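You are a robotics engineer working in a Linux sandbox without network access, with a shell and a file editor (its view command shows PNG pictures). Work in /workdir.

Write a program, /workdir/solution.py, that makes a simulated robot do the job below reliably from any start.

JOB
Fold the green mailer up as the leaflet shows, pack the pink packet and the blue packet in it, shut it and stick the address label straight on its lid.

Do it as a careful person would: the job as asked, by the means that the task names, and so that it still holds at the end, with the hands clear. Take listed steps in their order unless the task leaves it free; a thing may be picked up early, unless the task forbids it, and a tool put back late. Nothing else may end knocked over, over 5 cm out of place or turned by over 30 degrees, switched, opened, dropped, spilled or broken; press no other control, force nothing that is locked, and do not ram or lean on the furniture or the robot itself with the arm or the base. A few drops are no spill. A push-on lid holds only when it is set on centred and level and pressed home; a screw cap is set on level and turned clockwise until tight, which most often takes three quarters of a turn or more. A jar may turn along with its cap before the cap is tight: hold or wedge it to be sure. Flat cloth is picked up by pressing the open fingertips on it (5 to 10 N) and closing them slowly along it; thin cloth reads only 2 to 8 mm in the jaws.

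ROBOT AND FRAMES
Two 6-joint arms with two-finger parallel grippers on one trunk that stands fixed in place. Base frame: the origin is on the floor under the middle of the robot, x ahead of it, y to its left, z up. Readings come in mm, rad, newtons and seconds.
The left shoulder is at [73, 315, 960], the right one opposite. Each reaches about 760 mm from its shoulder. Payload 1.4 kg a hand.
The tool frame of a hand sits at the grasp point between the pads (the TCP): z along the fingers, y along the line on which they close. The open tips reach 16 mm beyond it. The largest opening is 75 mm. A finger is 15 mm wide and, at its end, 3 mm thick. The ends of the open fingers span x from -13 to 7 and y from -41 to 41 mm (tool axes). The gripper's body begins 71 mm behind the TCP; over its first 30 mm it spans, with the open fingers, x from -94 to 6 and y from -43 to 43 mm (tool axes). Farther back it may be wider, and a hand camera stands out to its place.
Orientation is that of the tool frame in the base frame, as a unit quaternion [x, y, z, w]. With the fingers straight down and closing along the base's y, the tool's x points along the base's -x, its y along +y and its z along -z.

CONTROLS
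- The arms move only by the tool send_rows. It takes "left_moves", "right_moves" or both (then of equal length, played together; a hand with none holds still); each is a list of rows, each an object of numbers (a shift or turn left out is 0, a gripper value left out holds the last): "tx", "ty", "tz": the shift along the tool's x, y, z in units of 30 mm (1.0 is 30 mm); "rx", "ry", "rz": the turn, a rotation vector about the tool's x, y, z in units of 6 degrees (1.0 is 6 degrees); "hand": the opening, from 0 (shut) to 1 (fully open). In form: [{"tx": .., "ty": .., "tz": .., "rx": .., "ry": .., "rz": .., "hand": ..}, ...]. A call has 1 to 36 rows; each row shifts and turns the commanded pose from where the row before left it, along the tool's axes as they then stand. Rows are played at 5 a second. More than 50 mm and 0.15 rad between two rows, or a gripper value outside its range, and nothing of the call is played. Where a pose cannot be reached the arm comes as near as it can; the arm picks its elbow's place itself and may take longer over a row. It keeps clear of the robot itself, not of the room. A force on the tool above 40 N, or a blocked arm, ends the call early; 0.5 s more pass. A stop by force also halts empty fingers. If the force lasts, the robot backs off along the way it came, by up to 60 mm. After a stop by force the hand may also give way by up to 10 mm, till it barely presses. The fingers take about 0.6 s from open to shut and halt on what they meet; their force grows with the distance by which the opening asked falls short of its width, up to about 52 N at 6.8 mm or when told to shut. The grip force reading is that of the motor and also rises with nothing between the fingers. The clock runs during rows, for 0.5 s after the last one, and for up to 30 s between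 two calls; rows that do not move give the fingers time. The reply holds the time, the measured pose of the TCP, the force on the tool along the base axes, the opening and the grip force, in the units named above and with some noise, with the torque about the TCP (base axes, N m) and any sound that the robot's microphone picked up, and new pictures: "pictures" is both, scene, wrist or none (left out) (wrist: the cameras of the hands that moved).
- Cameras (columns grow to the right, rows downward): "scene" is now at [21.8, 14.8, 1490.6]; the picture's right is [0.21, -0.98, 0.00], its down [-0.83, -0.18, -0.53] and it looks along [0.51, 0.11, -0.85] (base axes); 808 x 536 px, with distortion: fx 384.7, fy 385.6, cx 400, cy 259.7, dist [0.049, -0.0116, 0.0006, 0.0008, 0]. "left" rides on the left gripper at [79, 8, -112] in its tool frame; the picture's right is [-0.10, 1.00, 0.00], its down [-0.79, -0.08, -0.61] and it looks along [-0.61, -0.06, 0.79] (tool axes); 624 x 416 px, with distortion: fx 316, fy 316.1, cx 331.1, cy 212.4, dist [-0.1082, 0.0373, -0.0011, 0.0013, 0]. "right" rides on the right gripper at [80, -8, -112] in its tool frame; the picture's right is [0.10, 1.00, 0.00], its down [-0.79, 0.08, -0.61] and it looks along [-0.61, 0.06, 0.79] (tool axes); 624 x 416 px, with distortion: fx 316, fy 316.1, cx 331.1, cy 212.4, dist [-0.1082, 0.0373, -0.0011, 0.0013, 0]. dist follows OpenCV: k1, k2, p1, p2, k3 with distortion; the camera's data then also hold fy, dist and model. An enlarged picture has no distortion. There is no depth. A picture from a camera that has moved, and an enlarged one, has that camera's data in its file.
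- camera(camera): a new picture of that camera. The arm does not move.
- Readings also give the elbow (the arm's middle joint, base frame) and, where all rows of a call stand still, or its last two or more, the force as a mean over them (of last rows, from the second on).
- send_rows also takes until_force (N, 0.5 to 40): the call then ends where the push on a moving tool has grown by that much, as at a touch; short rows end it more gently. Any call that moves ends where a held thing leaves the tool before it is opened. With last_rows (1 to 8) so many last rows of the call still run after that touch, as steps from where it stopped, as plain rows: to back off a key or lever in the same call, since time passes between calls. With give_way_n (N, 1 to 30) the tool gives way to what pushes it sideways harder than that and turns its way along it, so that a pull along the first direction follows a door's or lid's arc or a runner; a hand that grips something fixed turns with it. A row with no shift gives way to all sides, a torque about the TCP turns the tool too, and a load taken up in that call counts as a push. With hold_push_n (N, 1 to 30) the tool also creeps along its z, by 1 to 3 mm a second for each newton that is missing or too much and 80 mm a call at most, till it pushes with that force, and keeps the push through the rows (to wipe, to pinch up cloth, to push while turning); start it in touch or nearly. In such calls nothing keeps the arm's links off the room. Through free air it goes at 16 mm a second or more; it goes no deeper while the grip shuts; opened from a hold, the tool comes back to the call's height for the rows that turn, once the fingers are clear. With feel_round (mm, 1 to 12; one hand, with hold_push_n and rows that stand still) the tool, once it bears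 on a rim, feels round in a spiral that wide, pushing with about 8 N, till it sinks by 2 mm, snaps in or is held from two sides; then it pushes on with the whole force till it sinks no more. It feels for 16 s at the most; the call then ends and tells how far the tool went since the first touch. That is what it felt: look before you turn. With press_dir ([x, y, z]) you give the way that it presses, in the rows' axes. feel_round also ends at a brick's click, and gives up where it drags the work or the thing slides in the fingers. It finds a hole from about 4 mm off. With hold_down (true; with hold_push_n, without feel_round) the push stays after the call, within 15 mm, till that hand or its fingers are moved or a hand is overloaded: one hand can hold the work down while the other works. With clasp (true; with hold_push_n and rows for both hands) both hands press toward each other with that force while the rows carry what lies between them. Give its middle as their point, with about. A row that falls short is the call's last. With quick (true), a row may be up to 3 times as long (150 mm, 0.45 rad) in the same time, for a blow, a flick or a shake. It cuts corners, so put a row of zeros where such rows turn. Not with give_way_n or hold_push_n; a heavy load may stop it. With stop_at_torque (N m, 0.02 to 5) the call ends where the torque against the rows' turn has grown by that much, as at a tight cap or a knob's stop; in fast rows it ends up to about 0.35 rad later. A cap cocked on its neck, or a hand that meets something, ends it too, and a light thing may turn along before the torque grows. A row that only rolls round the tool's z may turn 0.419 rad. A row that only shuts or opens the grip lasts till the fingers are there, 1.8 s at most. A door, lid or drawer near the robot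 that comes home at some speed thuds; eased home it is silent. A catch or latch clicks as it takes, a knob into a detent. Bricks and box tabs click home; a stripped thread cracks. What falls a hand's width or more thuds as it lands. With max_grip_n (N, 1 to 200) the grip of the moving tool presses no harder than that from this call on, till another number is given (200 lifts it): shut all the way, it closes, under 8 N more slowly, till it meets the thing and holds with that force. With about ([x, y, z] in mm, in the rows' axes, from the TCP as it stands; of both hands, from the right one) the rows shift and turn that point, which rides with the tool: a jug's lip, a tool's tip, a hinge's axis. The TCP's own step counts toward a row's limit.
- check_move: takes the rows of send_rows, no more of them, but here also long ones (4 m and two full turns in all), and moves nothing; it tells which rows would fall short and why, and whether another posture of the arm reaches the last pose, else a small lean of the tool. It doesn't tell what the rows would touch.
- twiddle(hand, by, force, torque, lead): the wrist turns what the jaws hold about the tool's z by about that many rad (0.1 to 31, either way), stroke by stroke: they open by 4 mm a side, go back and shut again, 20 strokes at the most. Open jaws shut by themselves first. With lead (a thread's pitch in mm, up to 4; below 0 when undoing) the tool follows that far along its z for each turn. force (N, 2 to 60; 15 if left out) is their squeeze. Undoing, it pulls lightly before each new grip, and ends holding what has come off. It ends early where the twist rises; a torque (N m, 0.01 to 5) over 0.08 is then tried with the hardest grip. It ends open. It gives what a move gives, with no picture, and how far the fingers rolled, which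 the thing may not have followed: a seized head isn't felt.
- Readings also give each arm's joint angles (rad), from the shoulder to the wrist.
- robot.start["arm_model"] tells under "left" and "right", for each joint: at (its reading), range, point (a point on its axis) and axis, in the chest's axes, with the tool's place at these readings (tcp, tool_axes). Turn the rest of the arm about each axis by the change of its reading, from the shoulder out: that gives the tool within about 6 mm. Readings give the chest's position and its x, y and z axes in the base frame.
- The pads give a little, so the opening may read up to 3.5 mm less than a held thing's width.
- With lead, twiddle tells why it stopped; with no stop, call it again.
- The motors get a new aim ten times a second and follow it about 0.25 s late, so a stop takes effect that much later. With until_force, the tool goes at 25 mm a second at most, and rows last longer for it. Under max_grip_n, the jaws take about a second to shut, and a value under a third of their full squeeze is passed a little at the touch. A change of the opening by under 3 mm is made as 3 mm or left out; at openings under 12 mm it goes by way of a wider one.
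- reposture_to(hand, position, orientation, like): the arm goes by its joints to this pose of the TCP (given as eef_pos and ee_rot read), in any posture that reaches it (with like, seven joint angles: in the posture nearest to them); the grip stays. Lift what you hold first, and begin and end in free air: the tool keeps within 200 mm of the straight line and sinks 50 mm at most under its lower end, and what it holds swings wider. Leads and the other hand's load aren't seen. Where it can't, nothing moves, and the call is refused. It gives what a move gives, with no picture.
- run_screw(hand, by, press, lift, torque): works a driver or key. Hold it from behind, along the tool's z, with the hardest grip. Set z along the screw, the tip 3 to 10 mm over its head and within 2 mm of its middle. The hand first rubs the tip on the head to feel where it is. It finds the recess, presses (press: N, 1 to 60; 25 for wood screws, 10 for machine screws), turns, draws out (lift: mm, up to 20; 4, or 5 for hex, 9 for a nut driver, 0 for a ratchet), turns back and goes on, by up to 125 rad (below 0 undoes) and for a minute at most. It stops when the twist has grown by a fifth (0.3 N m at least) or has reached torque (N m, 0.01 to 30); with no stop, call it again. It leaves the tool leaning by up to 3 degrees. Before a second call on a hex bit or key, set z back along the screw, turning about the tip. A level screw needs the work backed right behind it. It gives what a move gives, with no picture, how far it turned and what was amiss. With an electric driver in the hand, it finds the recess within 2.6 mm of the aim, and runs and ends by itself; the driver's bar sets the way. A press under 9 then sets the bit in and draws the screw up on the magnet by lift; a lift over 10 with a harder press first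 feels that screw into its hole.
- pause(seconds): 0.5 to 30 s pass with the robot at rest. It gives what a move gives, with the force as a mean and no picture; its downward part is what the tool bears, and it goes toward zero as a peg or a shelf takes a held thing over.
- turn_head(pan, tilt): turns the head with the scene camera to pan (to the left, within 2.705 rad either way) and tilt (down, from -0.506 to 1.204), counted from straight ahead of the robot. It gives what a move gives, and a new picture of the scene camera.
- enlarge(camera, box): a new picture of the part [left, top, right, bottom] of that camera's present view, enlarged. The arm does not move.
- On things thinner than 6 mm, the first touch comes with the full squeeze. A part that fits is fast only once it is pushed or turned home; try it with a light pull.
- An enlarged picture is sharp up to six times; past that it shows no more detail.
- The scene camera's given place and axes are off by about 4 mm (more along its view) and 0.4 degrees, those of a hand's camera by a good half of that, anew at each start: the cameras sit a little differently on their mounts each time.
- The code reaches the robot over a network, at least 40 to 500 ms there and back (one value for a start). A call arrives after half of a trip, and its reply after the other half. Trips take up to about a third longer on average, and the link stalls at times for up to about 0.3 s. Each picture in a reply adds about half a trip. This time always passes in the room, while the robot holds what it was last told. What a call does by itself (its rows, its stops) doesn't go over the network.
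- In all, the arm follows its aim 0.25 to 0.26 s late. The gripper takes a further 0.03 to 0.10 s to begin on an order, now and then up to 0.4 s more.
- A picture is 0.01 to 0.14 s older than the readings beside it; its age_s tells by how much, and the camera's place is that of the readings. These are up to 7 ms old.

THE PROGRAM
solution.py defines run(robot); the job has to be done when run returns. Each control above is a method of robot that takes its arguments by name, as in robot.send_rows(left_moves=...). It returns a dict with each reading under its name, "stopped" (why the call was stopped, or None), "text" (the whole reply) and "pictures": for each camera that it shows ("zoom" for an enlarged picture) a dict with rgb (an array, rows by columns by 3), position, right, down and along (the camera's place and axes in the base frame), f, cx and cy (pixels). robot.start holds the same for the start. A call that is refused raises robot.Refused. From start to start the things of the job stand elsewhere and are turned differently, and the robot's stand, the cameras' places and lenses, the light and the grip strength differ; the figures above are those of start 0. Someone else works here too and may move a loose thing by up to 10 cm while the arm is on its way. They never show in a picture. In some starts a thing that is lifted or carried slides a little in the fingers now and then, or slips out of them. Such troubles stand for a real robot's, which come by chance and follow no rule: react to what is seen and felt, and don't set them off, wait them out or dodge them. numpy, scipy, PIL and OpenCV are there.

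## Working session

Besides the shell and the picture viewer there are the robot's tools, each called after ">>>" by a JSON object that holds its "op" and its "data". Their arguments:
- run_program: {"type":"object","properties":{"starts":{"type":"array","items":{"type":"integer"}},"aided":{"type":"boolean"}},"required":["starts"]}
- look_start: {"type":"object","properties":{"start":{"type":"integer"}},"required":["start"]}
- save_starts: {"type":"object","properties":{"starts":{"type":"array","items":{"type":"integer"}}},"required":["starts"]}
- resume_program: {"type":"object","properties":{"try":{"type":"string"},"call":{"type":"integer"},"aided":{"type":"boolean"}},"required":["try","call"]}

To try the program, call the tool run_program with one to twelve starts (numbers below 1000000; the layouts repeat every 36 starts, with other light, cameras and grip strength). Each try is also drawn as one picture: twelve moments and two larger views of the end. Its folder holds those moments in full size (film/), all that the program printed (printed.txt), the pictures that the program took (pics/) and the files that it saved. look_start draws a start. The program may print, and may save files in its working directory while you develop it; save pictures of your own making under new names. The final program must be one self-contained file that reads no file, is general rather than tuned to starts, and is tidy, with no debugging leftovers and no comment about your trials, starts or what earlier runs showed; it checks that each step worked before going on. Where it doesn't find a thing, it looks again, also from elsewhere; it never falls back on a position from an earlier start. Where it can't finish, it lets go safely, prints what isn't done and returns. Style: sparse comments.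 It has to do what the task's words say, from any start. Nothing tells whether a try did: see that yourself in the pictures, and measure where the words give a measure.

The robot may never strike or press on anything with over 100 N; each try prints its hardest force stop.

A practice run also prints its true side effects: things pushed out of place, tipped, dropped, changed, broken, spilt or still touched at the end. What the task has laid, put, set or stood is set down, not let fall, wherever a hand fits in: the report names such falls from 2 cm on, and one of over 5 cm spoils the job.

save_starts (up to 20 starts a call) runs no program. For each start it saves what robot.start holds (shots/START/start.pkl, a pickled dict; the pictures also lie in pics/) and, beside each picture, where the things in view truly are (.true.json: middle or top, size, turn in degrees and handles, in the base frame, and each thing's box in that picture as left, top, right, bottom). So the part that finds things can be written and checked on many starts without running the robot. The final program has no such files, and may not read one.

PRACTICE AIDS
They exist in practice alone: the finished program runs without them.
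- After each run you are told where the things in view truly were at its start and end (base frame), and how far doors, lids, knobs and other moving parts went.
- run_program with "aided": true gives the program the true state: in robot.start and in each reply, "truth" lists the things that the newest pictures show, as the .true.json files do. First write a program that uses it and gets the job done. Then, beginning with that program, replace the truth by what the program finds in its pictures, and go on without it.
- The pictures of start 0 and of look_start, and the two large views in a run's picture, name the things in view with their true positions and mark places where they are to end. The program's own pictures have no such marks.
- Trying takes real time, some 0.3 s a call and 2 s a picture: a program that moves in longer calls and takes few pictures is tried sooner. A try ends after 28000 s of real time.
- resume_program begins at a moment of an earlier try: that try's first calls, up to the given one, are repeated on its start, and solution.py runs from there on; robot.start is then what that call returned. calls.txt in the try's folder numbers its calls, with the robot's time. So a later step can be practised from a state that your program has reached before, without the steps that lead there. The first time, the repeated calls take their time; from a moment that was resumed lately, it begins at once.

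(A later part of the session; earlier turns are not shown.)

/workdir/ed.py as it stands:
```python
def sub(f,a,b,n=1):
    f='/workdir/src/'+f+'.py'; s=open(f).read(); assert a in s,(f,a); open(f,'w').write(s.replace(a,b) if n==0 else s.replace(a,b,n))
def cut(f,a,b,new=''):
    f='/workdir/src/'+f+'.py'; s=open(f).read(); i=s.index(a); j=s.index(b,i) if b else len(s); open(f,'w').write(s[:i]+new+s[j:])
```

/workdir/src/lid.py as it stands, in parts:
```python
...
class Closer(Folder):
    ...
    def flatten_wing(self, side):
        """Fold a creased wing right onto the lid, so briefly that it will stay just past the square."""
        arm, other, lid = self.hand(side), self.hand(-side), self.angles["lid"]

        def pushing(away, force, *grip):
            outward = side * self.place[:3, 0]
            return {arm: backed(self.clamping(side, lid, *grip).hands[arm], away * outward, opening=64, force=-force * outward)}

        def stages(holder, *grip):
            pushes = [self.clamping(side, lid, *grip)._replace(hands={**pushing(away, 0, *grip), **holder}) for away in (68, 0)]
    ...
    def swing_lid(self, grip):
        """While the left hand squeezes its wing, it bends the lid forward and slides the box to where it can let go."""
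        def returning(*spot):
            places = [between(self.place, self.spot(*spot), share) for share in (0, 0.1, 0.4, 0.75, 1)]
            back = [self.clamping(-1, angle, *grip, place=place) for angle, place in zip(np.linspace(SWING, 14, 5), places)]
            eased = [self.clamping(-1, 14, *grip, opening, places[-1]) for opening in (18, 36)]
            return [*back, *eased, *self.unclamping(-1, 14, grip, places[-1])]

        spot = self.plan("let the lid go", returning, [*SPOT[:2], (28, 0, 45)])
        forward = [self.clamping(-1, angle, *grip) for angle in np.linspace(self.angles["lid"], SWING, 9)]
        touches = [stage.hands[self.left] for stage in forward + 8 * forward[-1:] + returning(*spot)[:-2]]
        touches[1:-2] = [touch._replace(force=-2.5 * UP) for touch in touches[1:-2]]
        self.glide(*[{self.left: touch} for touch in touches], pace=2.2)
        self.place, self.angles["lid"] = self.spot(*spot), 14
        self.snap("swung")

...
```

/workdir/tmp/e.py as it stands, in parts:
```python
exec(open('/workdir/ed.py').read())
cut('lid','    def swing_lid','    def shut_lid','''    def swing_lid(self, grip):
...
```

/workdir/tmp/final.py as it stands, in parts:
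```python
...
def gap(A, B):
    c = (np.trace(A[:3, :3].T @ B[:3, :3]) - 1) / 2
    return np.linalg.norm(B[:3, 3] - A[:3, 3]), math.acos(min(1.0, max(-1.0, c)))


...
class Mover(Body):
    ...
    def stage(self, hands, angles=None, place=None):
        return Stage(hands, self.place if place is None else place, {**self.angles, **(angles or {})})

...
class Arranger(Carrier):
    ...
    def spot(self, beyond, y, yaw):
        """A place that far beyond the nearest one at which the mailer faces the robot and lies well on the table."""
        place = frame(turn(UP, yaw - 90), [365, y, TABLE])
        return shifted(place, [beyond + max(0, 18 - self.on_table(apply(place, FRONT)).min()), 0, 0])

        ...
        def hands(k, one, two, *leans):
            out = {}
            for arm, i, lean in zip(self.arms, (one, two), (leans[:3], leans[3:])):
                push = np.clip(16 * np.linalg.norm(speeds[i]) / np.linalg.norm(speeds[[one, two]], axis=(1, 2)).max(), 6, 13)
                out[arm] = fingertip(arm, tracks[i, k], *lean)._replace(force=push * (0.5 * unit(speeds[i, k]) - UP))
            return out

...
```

```bash
cd /workdir && python3 - <<'E'
exec(open('/workdir/ed.py').read())
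sub('lid','''        touches = [stage.hands[self.left] for stage in forward + 8 * forward[-1:] + returning(*spot)[:-2]]''','''        dwell = forward[-1:] * (8 - round(gap(self.place, self.spot(*spot))[0] / 60))
        touches = [stage.hands[self.left] for stage in forward + dwell + returning(*spot)[:-2]]''')
sub('lid','''"""Fold a creased wing right onto the lid, so briefly that it will stay just past the square."""''','''"""Fold a creased wing onto the lid, so briefly that it will stay just past the square, as a stop for the tuck."""''')
E
python3 final.py tmp/final.py; sed -n 1,560p tmp/final.py
```

```text
unused ['_', 'run']
idle slack 207 ['self']
idle resync 261 ['self']
idle rows 271 ['self']
idle parted 287 ['self']
idle sweep 327 ['self']
2294 lines 118665 chars; over 120: 135 over 140: 26 max 167
"""Folds the green mailer, packs both packets in it, shuts it and sticks the address label on its lid.

Lengths are in mm and forces in N; joint angles are in rad, creases and leans in degrees.
The mailer's axes start at the middle of its base: u runs to its right and v toward its lid.
Each step is planned on a model of the card, and after it the model is fitted to a new picture.
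"""
import math
import re
from collections import Counter, namedtuple
from contextlib import suppress
from functools import cached_property, lru_cache, partial

import cv2
import numpy as np
from scipy.optimize import approx_fprime, least_squares
from scipy.sparse.csgraph import dijkstra
from scipy.spatial import ConvexHull
from scipy.spatial.transform import Rotation

TABLE = 740.0
DOWN = np.diag([-1.0, 1.0, -1.0])
Q_LOW = np.array([-2.58, -1.535, 0.035, -1.535, 0.035, -2.059])
Q_HIGH = np.array([3.01, 2.059, 3.054, 1.535, 3.106, 2.059])
LAG = np.radians([0.17, 0.5, 0.36, 0.23, 0.34, 0.3])
STIFFNESS = np.array([80.0, 80.0, 80.0, 10.0, 10.0, 10.0])
FLEX = np.radians([0.04, 0.04, 0.04, 0.33, 0.35, 0.1])
TIP = np.array([1.0, 0.0, 14.5])
PALM = np.array([6.0, 0.0, -71.0])
UP = np.array([0.0, 0.0, 1.0])
NONE = np.zeros(3)
WIDEST = 75.0


class Failed(Exception):
    pass


class NoRoom(Failed):
    pass


def sin(degrees):
    return math.sin(math.radians(degrees))


def cos(degrees):
    return math.cos(math.radians(degrees))


def cross(a, b):
    return np.array([a[1] * b[2] - a[2] * b[1], a[2] * b[0] - a[0] * b[2], a[0] * b[1] - a[1] * b[0]])


def unit(v):
    v = np.asarray(v, float)
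    return v / np.linalg.norm(v, axis=-1, keepdims=True)


def rot_x(a):
    c, s = math.cos(a), math.sin(a)
    return np.array([[1, 0, 0], [0, c, -s], [0, s, c]])


def rot_y(a):
    c, s = math.cos(a), math.sin(a)
    return np.array([[c, 0, s], [0, 1, 0], [-s, 0, c]])


def rot_z(a):
    c, s = math.cos(a), math.sin(a)
    return np.array([[c, -s, 0], [s, c, 0], [0, 0, 1]])


def rot_exp(v):
    return cv2.Rodrigues(np.asarray(v, float))[0]


def rot_log(R):
    return Rotation.from_matrix(R).as_rotvec()


def frame(R=None, p=(0, 0, 0)):
    T = np.eye(4)
    if R is not None:
        T[:3, :3] = R
    T[:3, 3] = p
    return T


def inverse(T):
    return frame(T[:3, :3].T, -T[:3, :3].T @ T[:3, 3])


def apply(T, p):
    return np.asarray(p, float) @ T[:3, :3].T + T[:3, 3]


def nudge(x, about=(0, 0, 0)):
    R = rot_exp(x[3:6])
    return frame(R, x[:3] + np.asarray(about) - R @ about)


def shifted(T, d):
    return frame(T[:3, :3], T[:3, 3] + d)


def blend(A, B, s):
    R = A[:3, :3] @ rot_exp(s * rot_log(A[:3, :3].T @ B[:3, :3]))
    return frame(R, A[:3, 3] + s * (B[:3, 3] - A[:3, 3]))


def gap(A, B):
    c = (np.trace(A[:3, :3].T @ B[:3, :3]) - 1) / 2
    return np.linalg.norm(B[:3, 3] - A[:3, 3]), math.acos(min(1.0, max(-1.0, c)))


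def heading(T):
    return math.degrees(math.atan2(T[1, 0], T[0, 0]))


def attitude(yaw=0.0, pitch=0.0, roll=0.0):
    """Fingers down at zero; pitch swings them along the heading, roll to its left (degrees)."""
    return rot_z(math.radians(yaw)) @ rot_y(-math.radians(pitch)) @ rot_x(math.radians(roll)) @ DOWN


class Arm:
    """Kinematics of one arm, with the errors between its readings and its true pose."""

    def __init__(self, name):
        self.name = name
        self.side = 1 if name == "left" else -1
        self.shoulder = np.array([60.0, 300.0 * self.side, 960.0])
        self.offset = np.zeros(6)
        self.base = np.eye(4)
        self.mount = np.eye(4)
        self.trim = np.zeros(6)
        self.way = np.zeros(6)
        self.lead = np.zeros(6)
        self.grip = 1.0
        self.q = self.aim = self.sent = None

    def links(self, q):
        s = self.side
        yaw = rot_z(-s * q[0])
        shoulder = self.shoulder + yaw @ [20, 0, 0]
        elbow = shoulder + yaw @ rot_y(q[1]) @ [0, 0, 264]
        wrist = elbow + yaw @ rot_y(q[1] + q[2]) @ [-60, 0, 245]
        R = yaw @ rot_y(q[1] + q[2] + q[3] - math.pi)
        knuckle = wrist - 74 * R[:, 2]
        R = R @ rot_x(s * (q[4] - math.pi / 2)) @ rot_z(s * q[5]) @ DOWN
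        return frame(R, knuckle + R @ [44, 0, 166.3]), np.array([shoulder, elbow, wrist, knuckle])

    def joints_for(self, T):
        s = self.side
        d = apply(T, [-44, 0, -166.3]) - self.shoulder
        heading = math.atan2(d[1], d[0])
        M = rot_z(-heading) @ T[:3, :3] @ DOWN
        tilt = math.atan2(M[0, 2], M[2, 2])
        r = math.hypot(d[0], d[1]) - 20 + 74 * math.sin(tilt)
        z = d[2] + 74 * math.cos(tilt)
        reach, fore = math.hypot(r, z), math.hypot(245, 60)
        bend = math.acos(max(-1.0, min(0.995, (reach ** 2 - 264 ** 2 - fore ** 2) / (2 * 264 * fore))))
        q2 = math.atan2(r, z) - math.atan2(fore * math.sin(bend), 264 + fore * math.cos(bend))
        q3 = bend + math.atan2(60, 245)
        return np.array([-s * heading, q2, q3, tilt + math.pi - q2 - q3,
                         math.pi / 2 - s * math.asin(M[1, 2]), s * math.atan2(M[1, 0], M[1, 1])])

    def sag(self, q):
        T, (shoulder, elbow, wrist, knuckle) = self.links(q)
        out = np.array([math.cos(q[0]), -self.side * math.sin(q[0]), 0])
        mass = apply(T, [-35, 0, -105])
        lever = mass - knuckle
        weight = np.array([-lever[1], lever[0], 0]) * 0.00687
        turn = cross([-out[1], out[0], 0], wrist - knuckle) * self.side / 74
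        g = np.array([0, (5.5 * elbow + 16.5 * wrist + 3.4 * knuckle + 6.9 * mass - 32.3 * shoulder) @ out / 1000 + 1.4,
                      0, (5.6 * knuckle + 6.87 * mass - 12.47 * wrist) @ out / 1000,
                      weight @ turn, -self.side * weight @ T[:3, 2]])
        return np.radians(g * [0, 0.04, 0, 0.33, 0.35, 0.1] + np.tanh(g / 0.03) * [0, 0, 0, 0.09, 0.05, 0.15])

    def true_pose(self, q, way=0.0):
        return self.base @ self.links(q + self.offset + self.sag(q) - [0.0023 * way, 0, 0, 0, 0, 0])[0]

    def solve(self, T):
        q = self.joints_for(inverse(self.base) @ T) - self.offset
        return q - self.sag(q)

    def levers(self, q, at=TIP):
        """Joint torques (N m) per newton at a tool point."""
        T, (shoulder, elbow, wrist, knuckle) = self.links(q)
        s, p = self.side, apply(T, at)
        across = np.array([s * math.sin(q[0]), math.cos(q[0]), 0])
        axes = [[0, 0, -s], across, across, across, s * cross(across, wrist - knuckle) / 74, -s * T[:3, 2]]
        return cross(np.transpose(axes), (p - [self.shoulder, shoulder, elbow, wrist, knuckle, knuckle]).T).T / 1000

    def lean(self, q, force, at=TIP):
        """How far the command must lead the joints for the tool point to exert this force."""
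        return self.levers(q, at) @ force * (1 / STIFFNESS + FLEX)

    def give(self, at=TIP):
        """How far (mm) a tool point yields to each newton."""
        J = self.levers(self.q, at)
        return 1000 * J.T @ (J / STIFFNESS[:, None])

    def miss(self, at=TIP):
        return apply(self.goal, at) - apply(self.pose, at)

    def slack(self, q):
        """Distance (rad) to the nearest joint limit."""
        return min((q - Q_LOW).min(), (Q_HIGH - q).min())

    def stretch(self, q):
        """How much farther (mm) the arm could reach."""
        return 64.5 * max(0, q[2] + min(0, self.offset[2]) - 0.24) ** 2

    def at_ease(self, q, slack):
        return self.slack(q) > slack and self.stretch(q) > 3

    def check(self, qs):
        if min(map(self.slack, qs)) < -0.025:
            raise Failed(f"the {self.name} arm does not reach")
        return qs

    @property
    def loaded(self):
        return self.q - FLEX * (self.aim + self.lead - self.q) * STIFFNESS * self.lead.any()

    @property
    def pose(self):
        return self.true_pose(self.loaded, self.way[0])

    @property
    def goal(self):
        return self.true_pose(self.aim)


class Body:
    """The robot, commanded in true poses."""

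    clicks = 0

    def __init__(self, robot):
        self.robot = robot
        self.left, self.right = self.arms = Arm("left"), Arm("right")
        self.take(robot.start)
        for arm in self.arms:
            self.resync(arm)

    def take(self, reply):
        self.reply = reply
        self.clicks += str(reply.get("heard")).count("click")
        for arm in self.arms:
            n = arm.name
            if n + "_eef_pos" not in reply:
                continue
            arm.read = frame(Rotation.from_quat(reply[n + "_ee_rot"]).as_matrix(), reply[n + "_eef_pos"])
            arm.q = np.array(reply[n + "_joint angles"])[[0, 1, 3, 4, 5, 6]]
            arm.force = np.array(reply.get(n + "_mean force", reply[n + "_wrist_force"]))
            arm.opening = reply[n + "_opening"]
        return reply

    def resync(self, arm):
        arm.sent, arm.aim, arm.trim, arm.lead = arm.read.copy(), arm.q.copy(), np.zeros(6), np.zeros(6)

    def relax(self, arm):
        """Make the pose that the hand has reached its commanded one."""
        orientation, joints = Rotation.from_matrix(arm.read[:3, :3]).as_quat(), np.insert(arm.q, 2, 0)
        with suppress(self.robot.Refused):
            self.robot.reposture_to(hand=arm.name, position=arm.read[:3, 3].tolist(), orientation=orientation.tolist(), like=joints.tolist())
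            self.resync(arm)

    def rows(self, arm, steps):
        out = []
        for q, grip, lead in steps:
            arm.way = np.clip(arm.way + (q - arm.aim) / 0.004, -1, 1)
            arm.trim = arm.trim * np.exp(-np.abs(q - arm.aim) / 0.05)
            arm.aim, arm.lead = q, lead
            T = arm.links(q + arm.trim + LAG * arm.way + lead)[0]
            step = inverse(arm.sent) @ T
            arm.sent = T
            values = np.r_[step[:3, 3] / 30, np.degrees(rot_log(step[:3, :3])) / 6]
            row = dict(zip(("tx", "ty", "tz", "rx", "ry", "rz"), values.tolist()))
            if grip is not None:
                row["hand"] = arm.grip = float(grip)
            out.append(row)
        return out

    def parted(self, paths, grips, leads, pace):
        """Each arm's (joints, grip, lead) row by row, with long steps cut up."""
        n = len(next(iter(paths.values())))
        steps = {a: [(a.aim, None, a.lead)] for a in paths}
        for i in range(n):
            ends = {a: (qs[i], leads[a][i] if a in leads else a.lead) for a, qs in paths.items()}
            starts = {a: steps[a][-1] for a in paths}
            sizes = [gap(a.links(starts[a][0] + starts[a][2])[0], a.links(q + lead)[0]) for a, (q, lead) in ends.items()]
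            swings = [np.abs(q - starts[a][0]).max() / 0.2 for a, (q, _) in ends.items()]
            parts = math.ceil(max(1, *swings, *(max(d / 36, turn / 0.11) for d, turn in sizes)) / pace)
            for arm, (q, lead) in ends.items():
                q0, _, lead0 = starts[arm]
                grip = grips[arm][i] if np.ndim(grips.get(arm)) else grips.get(arm)
                steps[arm] += [(q0 + (q - q0) * k / parts, grip, lead0 + (lead - lead0) * k / parts)
                               for k in range(1, parts + 1)]
        return {a: rows[1:] for a, rows in steps.items()}

    def play(self, paths, grips=None, leads=None, pace=1, **options):
        """Play joint paths of equal length, one per arm."""
        steps = self.parted(paths, grips or {}, leads or {}, pace)
        count = max(map(len, steps.values()))
        for i in range(0, count, 36):
            moves = {a.name + "_moves": self.rows(a, rows[i:i + 36]) for a, rows in steps.items()}
            reply = self.take(self.robot.send_rows(**moves, quick=pace > 1, **options))
            if reply["stopped"]:
                steps = {arm: steps.get(arm, [(arm.aim, None, arm.lead)] * count) for arm in self.arms}
                for arm in self.arms:
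                    self.resync(arm)
                # Card that eases between open jaws ends a call like a lost load; the rest is played on.
                eased = re.search(r"row (\d+).*held thing", reply["text"])
                if not eased:
                    return False
                rest = {arm: list(zip(*rows[i + int(eased[1]) - 1:])) for arm, rows in steps.items()}
                return self.play(*({arm: parts[k] for arm, parts in rest.items()} for k in range(3)), pace, **options)
            if "out of reach" in reply["text"]:
                for arm in paths:
                    self.relax(arm)
                return False
        return True

    def sweep(self, arm, start, end):
        """A path that is straight in joint space, and slow at both ends."""
        distance, angle = gap(arm.links(start)[0], arm.links(end)[0])
        n = math.ceil(max(np.abs(end - start).max() / 0.1, distance / 32, angle / 0.1, 1))
        speeds = np.r_[0.35, 0.7, np.ones(n - 1), 0.6, 0.3, 0.1]
        return list(start + np.outer(np.cumsum(speeds) / speeds.sum(), end - start))

    def hold(self, arm, rows=1, grip=None, **options):
        return self.play({arm: [arm.aim] * rows}, {arm: grip}, **options)

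    def settle(self, *arms, tolerance=1.0, tries=4):
        """Work the joints against their friction until the free hands stand where they were sent."""
        for _ in range(tries):
            late = [a for a in arms if gap(a.true_pose(a.q), a.goal)[0] > tolerance]
            if not late:
                break
            for arm in late:
                miss = arm.aim - arm.q
                off, way = np.abs(miss) > 0.0012, np.sign(miss)
                further = off & (arm.way * way > 0.9)
                arm.trim = np.clip(np.where(further, arm.trim + 0.8 * miss, arm.trim * np.where(off, 0.5, 1)), -0.02, 0.02)
                arm.way = np.where(off, way, arm.way)
            if not self.play({a: [a.aim] for a in late}):
                raise Failed("a hand is blocked")


def aimed(point, z, x, at=TIP):
    """Pose with the fingers along z, the camera side toward x and the tool point `at` on point."""
    z = unit(z)
    x = unit(np.asarray(x, float) - np.dot(x, z) * z)
    R = np.column_stack([x, cross(z, x), z])
    return frame(R, np.asarray(point, float) - R @ at)


def mirrored(points):
    return [(-u, v) for u, v in points][::-1]


def symmetric(points):
    return points + mirrored(points)


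def blank_panels():
    """Panels by name: parent, a point on the crease, the direction away from it, and the outline."""
    ear = [(85.4, 62.7), (136, 62.7), (139.5, 65.6), (139.5, 104.3), (115.3, 118), (85.4, 120.5)]
    panels = {
        "base": (None, (0, 59), (0, -1), symmetric([(88.5, -59), (88.5, 59)])),
        "front": ("base", (0, -59), (0, -1),
                  symmetric([(5.2, -113.1), (9.1, -117), (10.5, -122.2), (85.4, -122.2), (85.4, -59)])),
        "back": ("base", (0, 59), (0, 1), symmetric([(85.4, 59), (85.4, 122)])),
        "lid": ("back", (0, 122), (0, 1), symmetric([(77.3, 122), (77.3, 236.4)])),
        "tuck": ("lid", (0, 236.4), (0, 1),
                 symmetric([(72, 236.4), (72, 271.5), (70.2, 279.8), (65.8, 286.9), (59, 291.8), (50.5, 293.4)])),
    }
    right = {
        "front ear": ("front", 85.4, [(u, -v) for u, v in ear][::-1]),
        "back ear": ("back", 85.4, ear),
        "wing": ("lid", 77.3, [(77.3, 124), (93.7, 130.8), (104, 138.4), (117, 152.8), (130.7, 173.5),
                               (130.7, 211.6), (77.3, 229.6)]),
        "outer": ("base", 88.5, [(88.5, -60.1), (151.3, -60.1), (151.3, 60.1), (88.5, 60.1)]),
        "top": ("outer", 151.3, [(151.3, -56.1), (158, -56.1), (158, 56.1), (151.3, 56.1)]),
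        "inner": ("top", 158, [(158, -56), (219.1, -53), (219.1, 53), (158, 56)]),
    }
    for s in (1, -1):
        for name, (parent, u, outline) in right.items():
            parent = (parent, s) if parent in right else parent
            panels[name, s] = (parent, (s * u, 0), (s, 0), outline if s > 0 else mirrored(outline))
    return panels


PANELS = blank_panels()
CARD = 3.0


@lru_cache(4096)
def creased(name, angle):
    _, point, away, _ = PANELS[name]
    return nudge(np.array([0, 0, 0, away[1], -away[0], 0]) * math.radians(angle), np.array([*point, CARD / 2]))


def panel_pose(name, angles):
    """A panel's move from its place in the flat blank, for crease angles in degrees. The base may tip about its back edge."""
    return panel_pose(PANELS[name][0], angles) @ creased(name, angles.get(name, 0.0)) if name else np.eye(4)


def folded(angles):
    return {name: panel_pose(name, angles) for name in PANELS}


def crease_line(name, angles):
    """A point on a crease, and the axis about which it folds."""
    _, point, away, _ = PANELS[name]
    T = panel_pose(name, angles)
    return apply(T, [*point, CARD / 2]), T[:3, :3] @ [away[1], -away[0], 0]


@lru_cache(None)
def panel_size(name):
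    """A panel's length along its crease, and its width from there."""
    _, point, away, outline = PANELS[name]
    out = (np.array(outline) - point) @ away
    return np.ptp(np.array(outline)[out < 0.1] @ away[::-1]), out.max()


def crease_moment(name, angle, rest):
    """The moment (N mm) that holds a crease at this angle."""
    spring = max(12.0, 0.44 * abs(angle) + 5, 0.8 * abs(rest) + 9)
    ears = np.interp(angle, [135, 143], [0, 250]) if name in ("front", "back") else 0
    return ears + 1.35 * panel_size(name)[0] * min(1.0, max(-1.0 if rest < 10 else -0.2, (angle - rest) / spring))


def sprung_back(angle):
    return math.copysign(max(0.0, 0.56 * abs(angle) - 5), angle)


def block(x, y, z):
    return np.array([[a, b, c] for a in x for b in y for c in z], float)


def strung(p, q, pitch):
    return np.linspace(p, q, int(np.linalg.norm(np.subtract(q, p)) / pitch) + 2)


def thinned(points, pitch):
    return points[np.sort(np.unique((points / pitch).round(), axis=0, return_index=True)[1])]


class Shape:
    """Convex solids, known by their faces and by points along their edges."""

    def __init__(self, *solids, pitch=22.0):
        self.solids = solids
        hulls = [ConvexHull(corners) for corners in solids]
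        faces = [np.unique(hull.equations.round(4), axis=0) for hull in hulls]
        self.faces = np.concatenate(faces)
        self.ends = np.cumsum([0] + [len(f) for f in faces])
        edges = [strung(*hull.points[[s[i], s[i - 1]]], pitch) for hull in hulls for s in hull.simplices for i in range(3)]
        self.points = np.concatenate([*solids, thinned(np.concatenate(edges), pitch)])

    def distances(self, points):
        """Each solid's distance from the nearest of the points."""
        heights = self.faces[:, :3] @ points.T + self.faces[:, 3:]
        return np.array([heights[a:b].max(0).min() for a, b in zip(self.ends, self.ends[1:])])


FINGER = np.r_[block((-5, 6.5), (0, 2.5), [14.5]), block((-89, 24), (0, 30), [-50]), block((-89, 10), (0, 30), [-70])]
HAND_BODY = [block((-94, 8), (-43, 43), (-101, -71)), block((-76, -12), (-32, 32), (-200, -100)),
             block((62, 102), (-26, 26), (-135, -100)), block((-10, 70), (-8, 8), (-140, -125))]
TRUNK = Shape(block((-100, 150), (-425, 425), (0, 855)), block((-100, 100), (-350, 350), (855, 1010)), pitch=2000)
DEPTH = 620
WALLS = [block((3, 400), (-2000, 400), (-700, 1500)), block((-1500, 400), (3, 400), (-700, 1500))]
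PACKET = block((-41, 41), (-25, 25), (-9, 9))
LABEL = block((-50, 50), (-46, 46), (-0.5, 0))
SOLIDS = {"pink": PACKET, "blue": PACKET, "label": block((-50, 50), (-48, 46), (-40, 8)), "feeder": block((-64, 64), (-22, 100), (-110, 0))}


@lru_cache(None)
def hand_shape(opening):
    finger = FINGER + [0, opening / 2, 0]
    return Shape(finger, finger * [1, -1, 1], *HAND_BODY)


def panel_points(outline, pitch=7.0):
    outline = np.array(outline, np.float32)
    (u0, v0), (u1, v1) = outline.min(0), outline.max(0)
    inner = [(u, v) for u in np.arange(u0, u1, 3 * pitch) for v in np.arange(v0, v1, 3 * pitch)
             if cv2.pointPolygonTest(outline, (float(u), float(v)), False) > 0]
    rim = np.concatenate([strung(p, q, pitch)[1:] for p, q in zip(outline, np.roll(outline, 1, 0))])
    points = np.r_[rim, np.reshape(inner, (-1, 2))]
    return np.c_[points, np.full(len(points), CARD / 2)]


PANEL_POINTS = {name: panel_points(panel[3]) for name, panel in PANELS.items()}


@lru_cache(256)
def card_points(angles, without=()):
    return np.concatenate([apply(T, PANEL_POINTS[name]) for name, T in folded(dict(angles)).items() if name not in without])


# A hand's part in a step: it exerts force at its point `at` and may touch the panels `on` or the card within `near` of it.
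# It is kept on course along the first `free` of its axes and follows the card along the others.
Touch = namedtuple("Touch", "pose opening force at on axes free near", defaults=(0.0, NONE, TIP, (), np.eye(3), 0, 0))
Stage = namedtuple("Stage", "hands place angles")
RANDOM = np.random.default_rng(0)


def turn(axis, degrees):
    return rot_exp(math.radians(degrees) * unit(axis))


def tipped(point, axis, degrees):
    return nudge(np.r_[NONE, math.radians(degrees) * unit(axis)], np.array(point, float))


def leaning(right, back, spin, side=1):
    """Fingers down in the mailer's axes, the wrist leaning right and back, the camera spun from the front to the right."""
    down = np.array([[0.0, -1, 0], [-1, 0, 0], [0, 0, -1]])
    return rot_y(math.radians(side * right)) @ rot_x(-math.radians(back)) @ rot_z(math.radians(side * spin)) @ down


def posed(R, point, at=TIP):
    return frame(R, np.asarray(point, float) - R @ at)


def backed(touch, shift, **changes):
    return touch._replace(**{"pose": shifted(touch.pose, shift), "force": NONE, "free": 0, **changes})


def carried(touch, move):
    return touch._replace(pose=move @ touch.pose, force=move[:3, :3] @ touch.force, axes=touch.axes @ move[:3, :3].T)


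def limbs(arm, q):
    """The hand's pose and points along the arm."""
    T, joints = arm.links(q + arm.offset)
    _, elbow, wrist, knuckle = apply(arm.base, joints)
    return arm.base @ T, np.array([knuckle, wrist, 0.75 * wrist + 0.25 * elbow, (wrist + elbow) / 2, elbow])


def apart(one, two):
    spare = [np.linalg.norm(one[2][:, None] - two[2], axis=2).min() - 145]
    for (shape, T, _), (other, U, limb) in ((one, two), (two, one)):
        spare += [shape.distances(apply(inverse(T) @ U, other.points)).min() - 15, shape.distances(apply(inverse(T), limb)).min() - 70]
    return min(spare)


def margins(stage, room):
    """Spare distances (mm) from joint limits, the table, the room, the card and the other hand."""
    angles = tuple(stage.angles.items())
    card = apply(stage.place, card_points(angles))
    out = {"card room": room.distances(card[::2])[len(TRUNK.solids):].min() + 8, "card table": card[:, 2].min() - TABLE + 20}
    real, sent = [], []
    for arm, touch in stage.hands.items():
```

```bash
cd /workdir && awk 'length>140{print FILENAME":"FNR": "$0}' src/{core,blank,shape,plan,sight,mover,survey,pack,arrange,fold,lid,label,main}.py; cat src/main.py
```

```text
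src/core.py:262:             self.robot.reposture_to(hand=arm.name, position=arm.read[:3, 3].tolist(), orientation=orientation.tolist(), like=joints.tolist())
src/sight.py:138:     """The pose near this one, turned by one of the yaws, in which each clue's solids cover the most of its evidence; and the mean of that."""
src/pack.py:12:     return Touch(pose @ posed(attitude(0, pitch), [6 * sin(pitch), 0, 5 * abs(sin(pitch)) - 4]), opening, on=("base", ("inner", -1), ("outer", -1)))
src/pack.py:27:         lean = self.plan(f"reach the {colour} packet", lambda *s: [self.stage({arm: fingertip(arm, point, *s)}) for point in ends], FINGERTIP)
src/arrange.py:52:                 lack = [np.r_[20 - room.distances(apply(place, points))[len(TRUNK.solids):], 95 - self.on_table(apply(place, MIDDLE))] for place in along]
src/arrange.py:55:                 return np.r_[np.maximum(np.concatenate(lack), 0), 0.12 * uneven, x * np.r_[[0.04, 0.04, 1] * (legs - 1), np.array([1.5, 0.7, 3]) / leeway]]
src/arrange.py:86:                     self.carry(colour, lambda yaw: [aside @ frame(turn(UP, yaw), height * UP) for height in (26, -2)], [(0, -20, 20)], self.plan)
src/arrange.py:129:         return max(places, key=lambda place: min(*self.room.distances(self.card(place))[len(TRUNK.solids):], self.on_table(apply(place, MIDDLE)) - 60))
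src/arrange.py:179:         places = [lying(*bearings(between(self.place, goal, share)) + sin(180 * share) * np.array(detour or 0)) for share in np.linspace(0, 1, 5)]
src/arrange.py:209:             better, moved = self.best(elsewhere, ranges + SPOT, [(*settings[-len(ranges):], 0, here[1, 3], heading(here) + 90), *guesses], ways)
src/fold.py:89:         self.guide([{right: pushed(a, *settings).hands[right]} for a in (*range(22, 143, 12), 150, 158) if a > rest], give=4, astray=11.5, optional=2)
src/fold.py:107:             return self.stage({right: self.front_grip(self.place, angles, u, slant)._replace(force=force, axes=axes, free=1), left: held}, angles)
src/fold.py:120:                                right: self.front_grip(place, angles, u, slant)._replace(force=counter, axes=place[:3, [1, 0, 2]].T, free=1)},
src/fold.py:129:             return both(self.place, {"front": np.interp(angle, [95, 157], [82, 66]), "back": angle, "lid": np.interp(angle, [95, 157], [0, -50])}, *grips, loaded=True)
src/fold.py:142:             passed += [stage._replace(hands={right: stage.hands[right]}) for stage in (lifting(58, *grips[:2], 0, 0, 0), taking(*settings, swung=0))]
src/fold.py:144:                 lowering(0.35, take, *grips), lowering(0.7, take, *grips), bending(110, *grips), bending(157, *grips), eased._replace(hands={left: out}), *passed]
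src/fold.py:147:             (5, -5, 30), (15, 0, 35), (0, -40, 40), (0, -60, 100), (15, 0, 30), (10, -30, 50), (25, -10, 45), (180, 160, 205), (20, -10, 40)])
src/fold.py:149:         pin = self.plan("break the back crease", lambda *s: [lifting(a, *grips[:2], *s) for a in (tipped_by, 58)], [(40, 15, 60), (0, -30, 40), (60, -30, 130)])
src/fold.py:258:         grip = self.prepare("stand the back wall up", stages, [(25, 5, 45)], ways=[(side,) for side in (1, -1) if self.angles["top", side] < 20])
src/fold.py:292:             course = [(*start, 55, 0, 0, 0)] + [(state[0], *np.maximum(state[1:3], start[1:]), *state[3:]) for state in ROLL if state[0] > min(start[0] + 5, 80)]
src/lid.py:82:         return self.stage({self.hand(side): Touch(place @ panel_pose("lid", angles) @ grip, opening, on=("lid", ("wing", side)))}, angles, place)
src/lid.py:151:             moments = {"lid": 0.6 * crease_moment("lid", angle, lid) + np.interp(angle, [43, 62], [0, 240]), "tuck": 0.85 * crease_moment("tuck", tuck, rest)}
src/lid.py:152:             touch = self.nudging({"lid": angle, "tuck": tuck}, "tuck", u, depth, turn([-1, 0, 0], back) @ leaning(lean, 0, 90), 50, 1, 2, moments)
src/lid.py:169:         settings = self.prepare("shut the lid", stages, [(18, 14, 30), (20, 0, 45), (-26, -40, -15), (55, 20, 75), (25, 10, 50), (80, -90, 130)])
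src/label.py:105:         lean = self.prepare("rub the label down", lambda *s: [self.stage({self.left: self.rubbing(*dab, *s)}) for dab in dabs[::2]], PIN[1:])
src/label.py:108:         self.glide(*[{self.left: t} for dab in touches for t in (backed(dab, 10 * UP), backed(dab, NONE), dab, dab, backed(dab, 10 * UP))], rows=2)
SIDES = {1: "right", -1: "left"}


class Worker(Labeller):
    def __init__(self, robot):
        super().__init__(robot)
        self.tries = Counter()

    def remaining(self):
        """The steps still to be done, each with its name and the creases that it works on, or None if the next follows at once."""
        angles = self.angles
        if not self.sightings:
            yield "find the things", self.calibrate, []
        if len(self.contacts) < 2:
            yield "lay the blank out", self.lay_out, []
        if angles["front"] < 12.5 - 1.5 * self.tries["lift the front wall"]:
            yield "lift the front wall", self.lift_front, ["front"]
        for wall, action, more in (("front", self.raise_front, []), ("back", self.raise_back, ["base"])):
            if angles[wall] < (76 if angles["back"] < 40 else 66) and max(angles[wall + " ear", side] for side in SIDES) < 40:
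                yield f"raise the {wall} wall", action, [*more, wall, (wall + " ear", 1), (wall + " ear", -1)]
        for side in (-1, 1):
            for wall in ("back", "front"):
                if angles[wall + " ear", side] < 65 and angles["outer", side] < 15:
                    yield f"fold the {SIDES[side]} {wall} ear", partial(self.fold_ear, wall, side), [(wall + " ear", side)]
        for side in (1, -1):
            bent = angles["outer", side] > 19 - 3 * self.tries[f"bend the {SIDES[side]} side up"]
            stooping = angles["back"] < (82 if bent else 86) - 3 * self.tries["stand the back wall up"]
            if stooping and angles["top", -1] < 20:
                yield "stand the back wall up", self.stand_back, []
            if not bent:
                yield f"bend the {SIDES[side]} side up", partial(self.rock, side), [("outer", side)]
            if not self.locked(side):
                yield f"lock the {SIDES[side]} side", partial(self.roll_side, side), [(part, side) for part in ("outer", "top", "inner")]
        for colour in PACKETS:
            if colour not in self.packed:
                yield f"pack the {colour} packet", partial(self.pack, colour), []
        if angles["lid"] < 61:
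            for name, flap, side in (("right wing", ("wing", 1), 1), ("left wing", ("wing", -1), -1), ("tuck flap", "tuck", -1)):
                if angles[flap] < 40 and angles["lid"] < 3 and not self.wings_in:
                    yield f"crease the {name}", partial(self.crease, flap, side), [flap]
            for side in SIDES:
                if side not in self.wings_in:
                    yield f"fold the {SIDES[side]} wing in", partial(self.flatten_wing, side), ["lid"]
            yield "tuck the lid in", self.shut_lid, ["lid", "tuck"]
        if angles["lid"] < 90:
            yield "press the lid shut", self.press_lid, ["lid"]
        if not self.label_hold:
            yield "take the label", self.take_label, None
        if not self.label_laid:
            yield "stick the label on", self.lay_label, []
        if not self.label_rubbed:
            yield "rub the label down", self.rub_label, []

    def work(self):
        while step := next(self.remaining(), None):
            name, action, creases = step
            self.tries[name] += 1
            if self.tries[name] > 5:
                raise Failed(f"five tries to {name} have failed")
            self.noted("step", name)
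            try:
                action()
                if creases is None:
                    continue
                self.rest()
            except (Failed, self.robot.Refused) as failure:
                print(f"Could not {name}: {failure}.")
                self.noted("failed", failure)
                self.withdraw(*self.arms)
            self.look(*creases or [])


def run(robot):
    worker = Worker(robot)
    try:
        worker.work()
    except (Failed, robot.Refused) as failure:
        worker.withdraw(*worker.arms)
        print(f"Stopped, as {failure}. Not done: {', '.join(name for name, _, _ in worker.remaining())}.")
```

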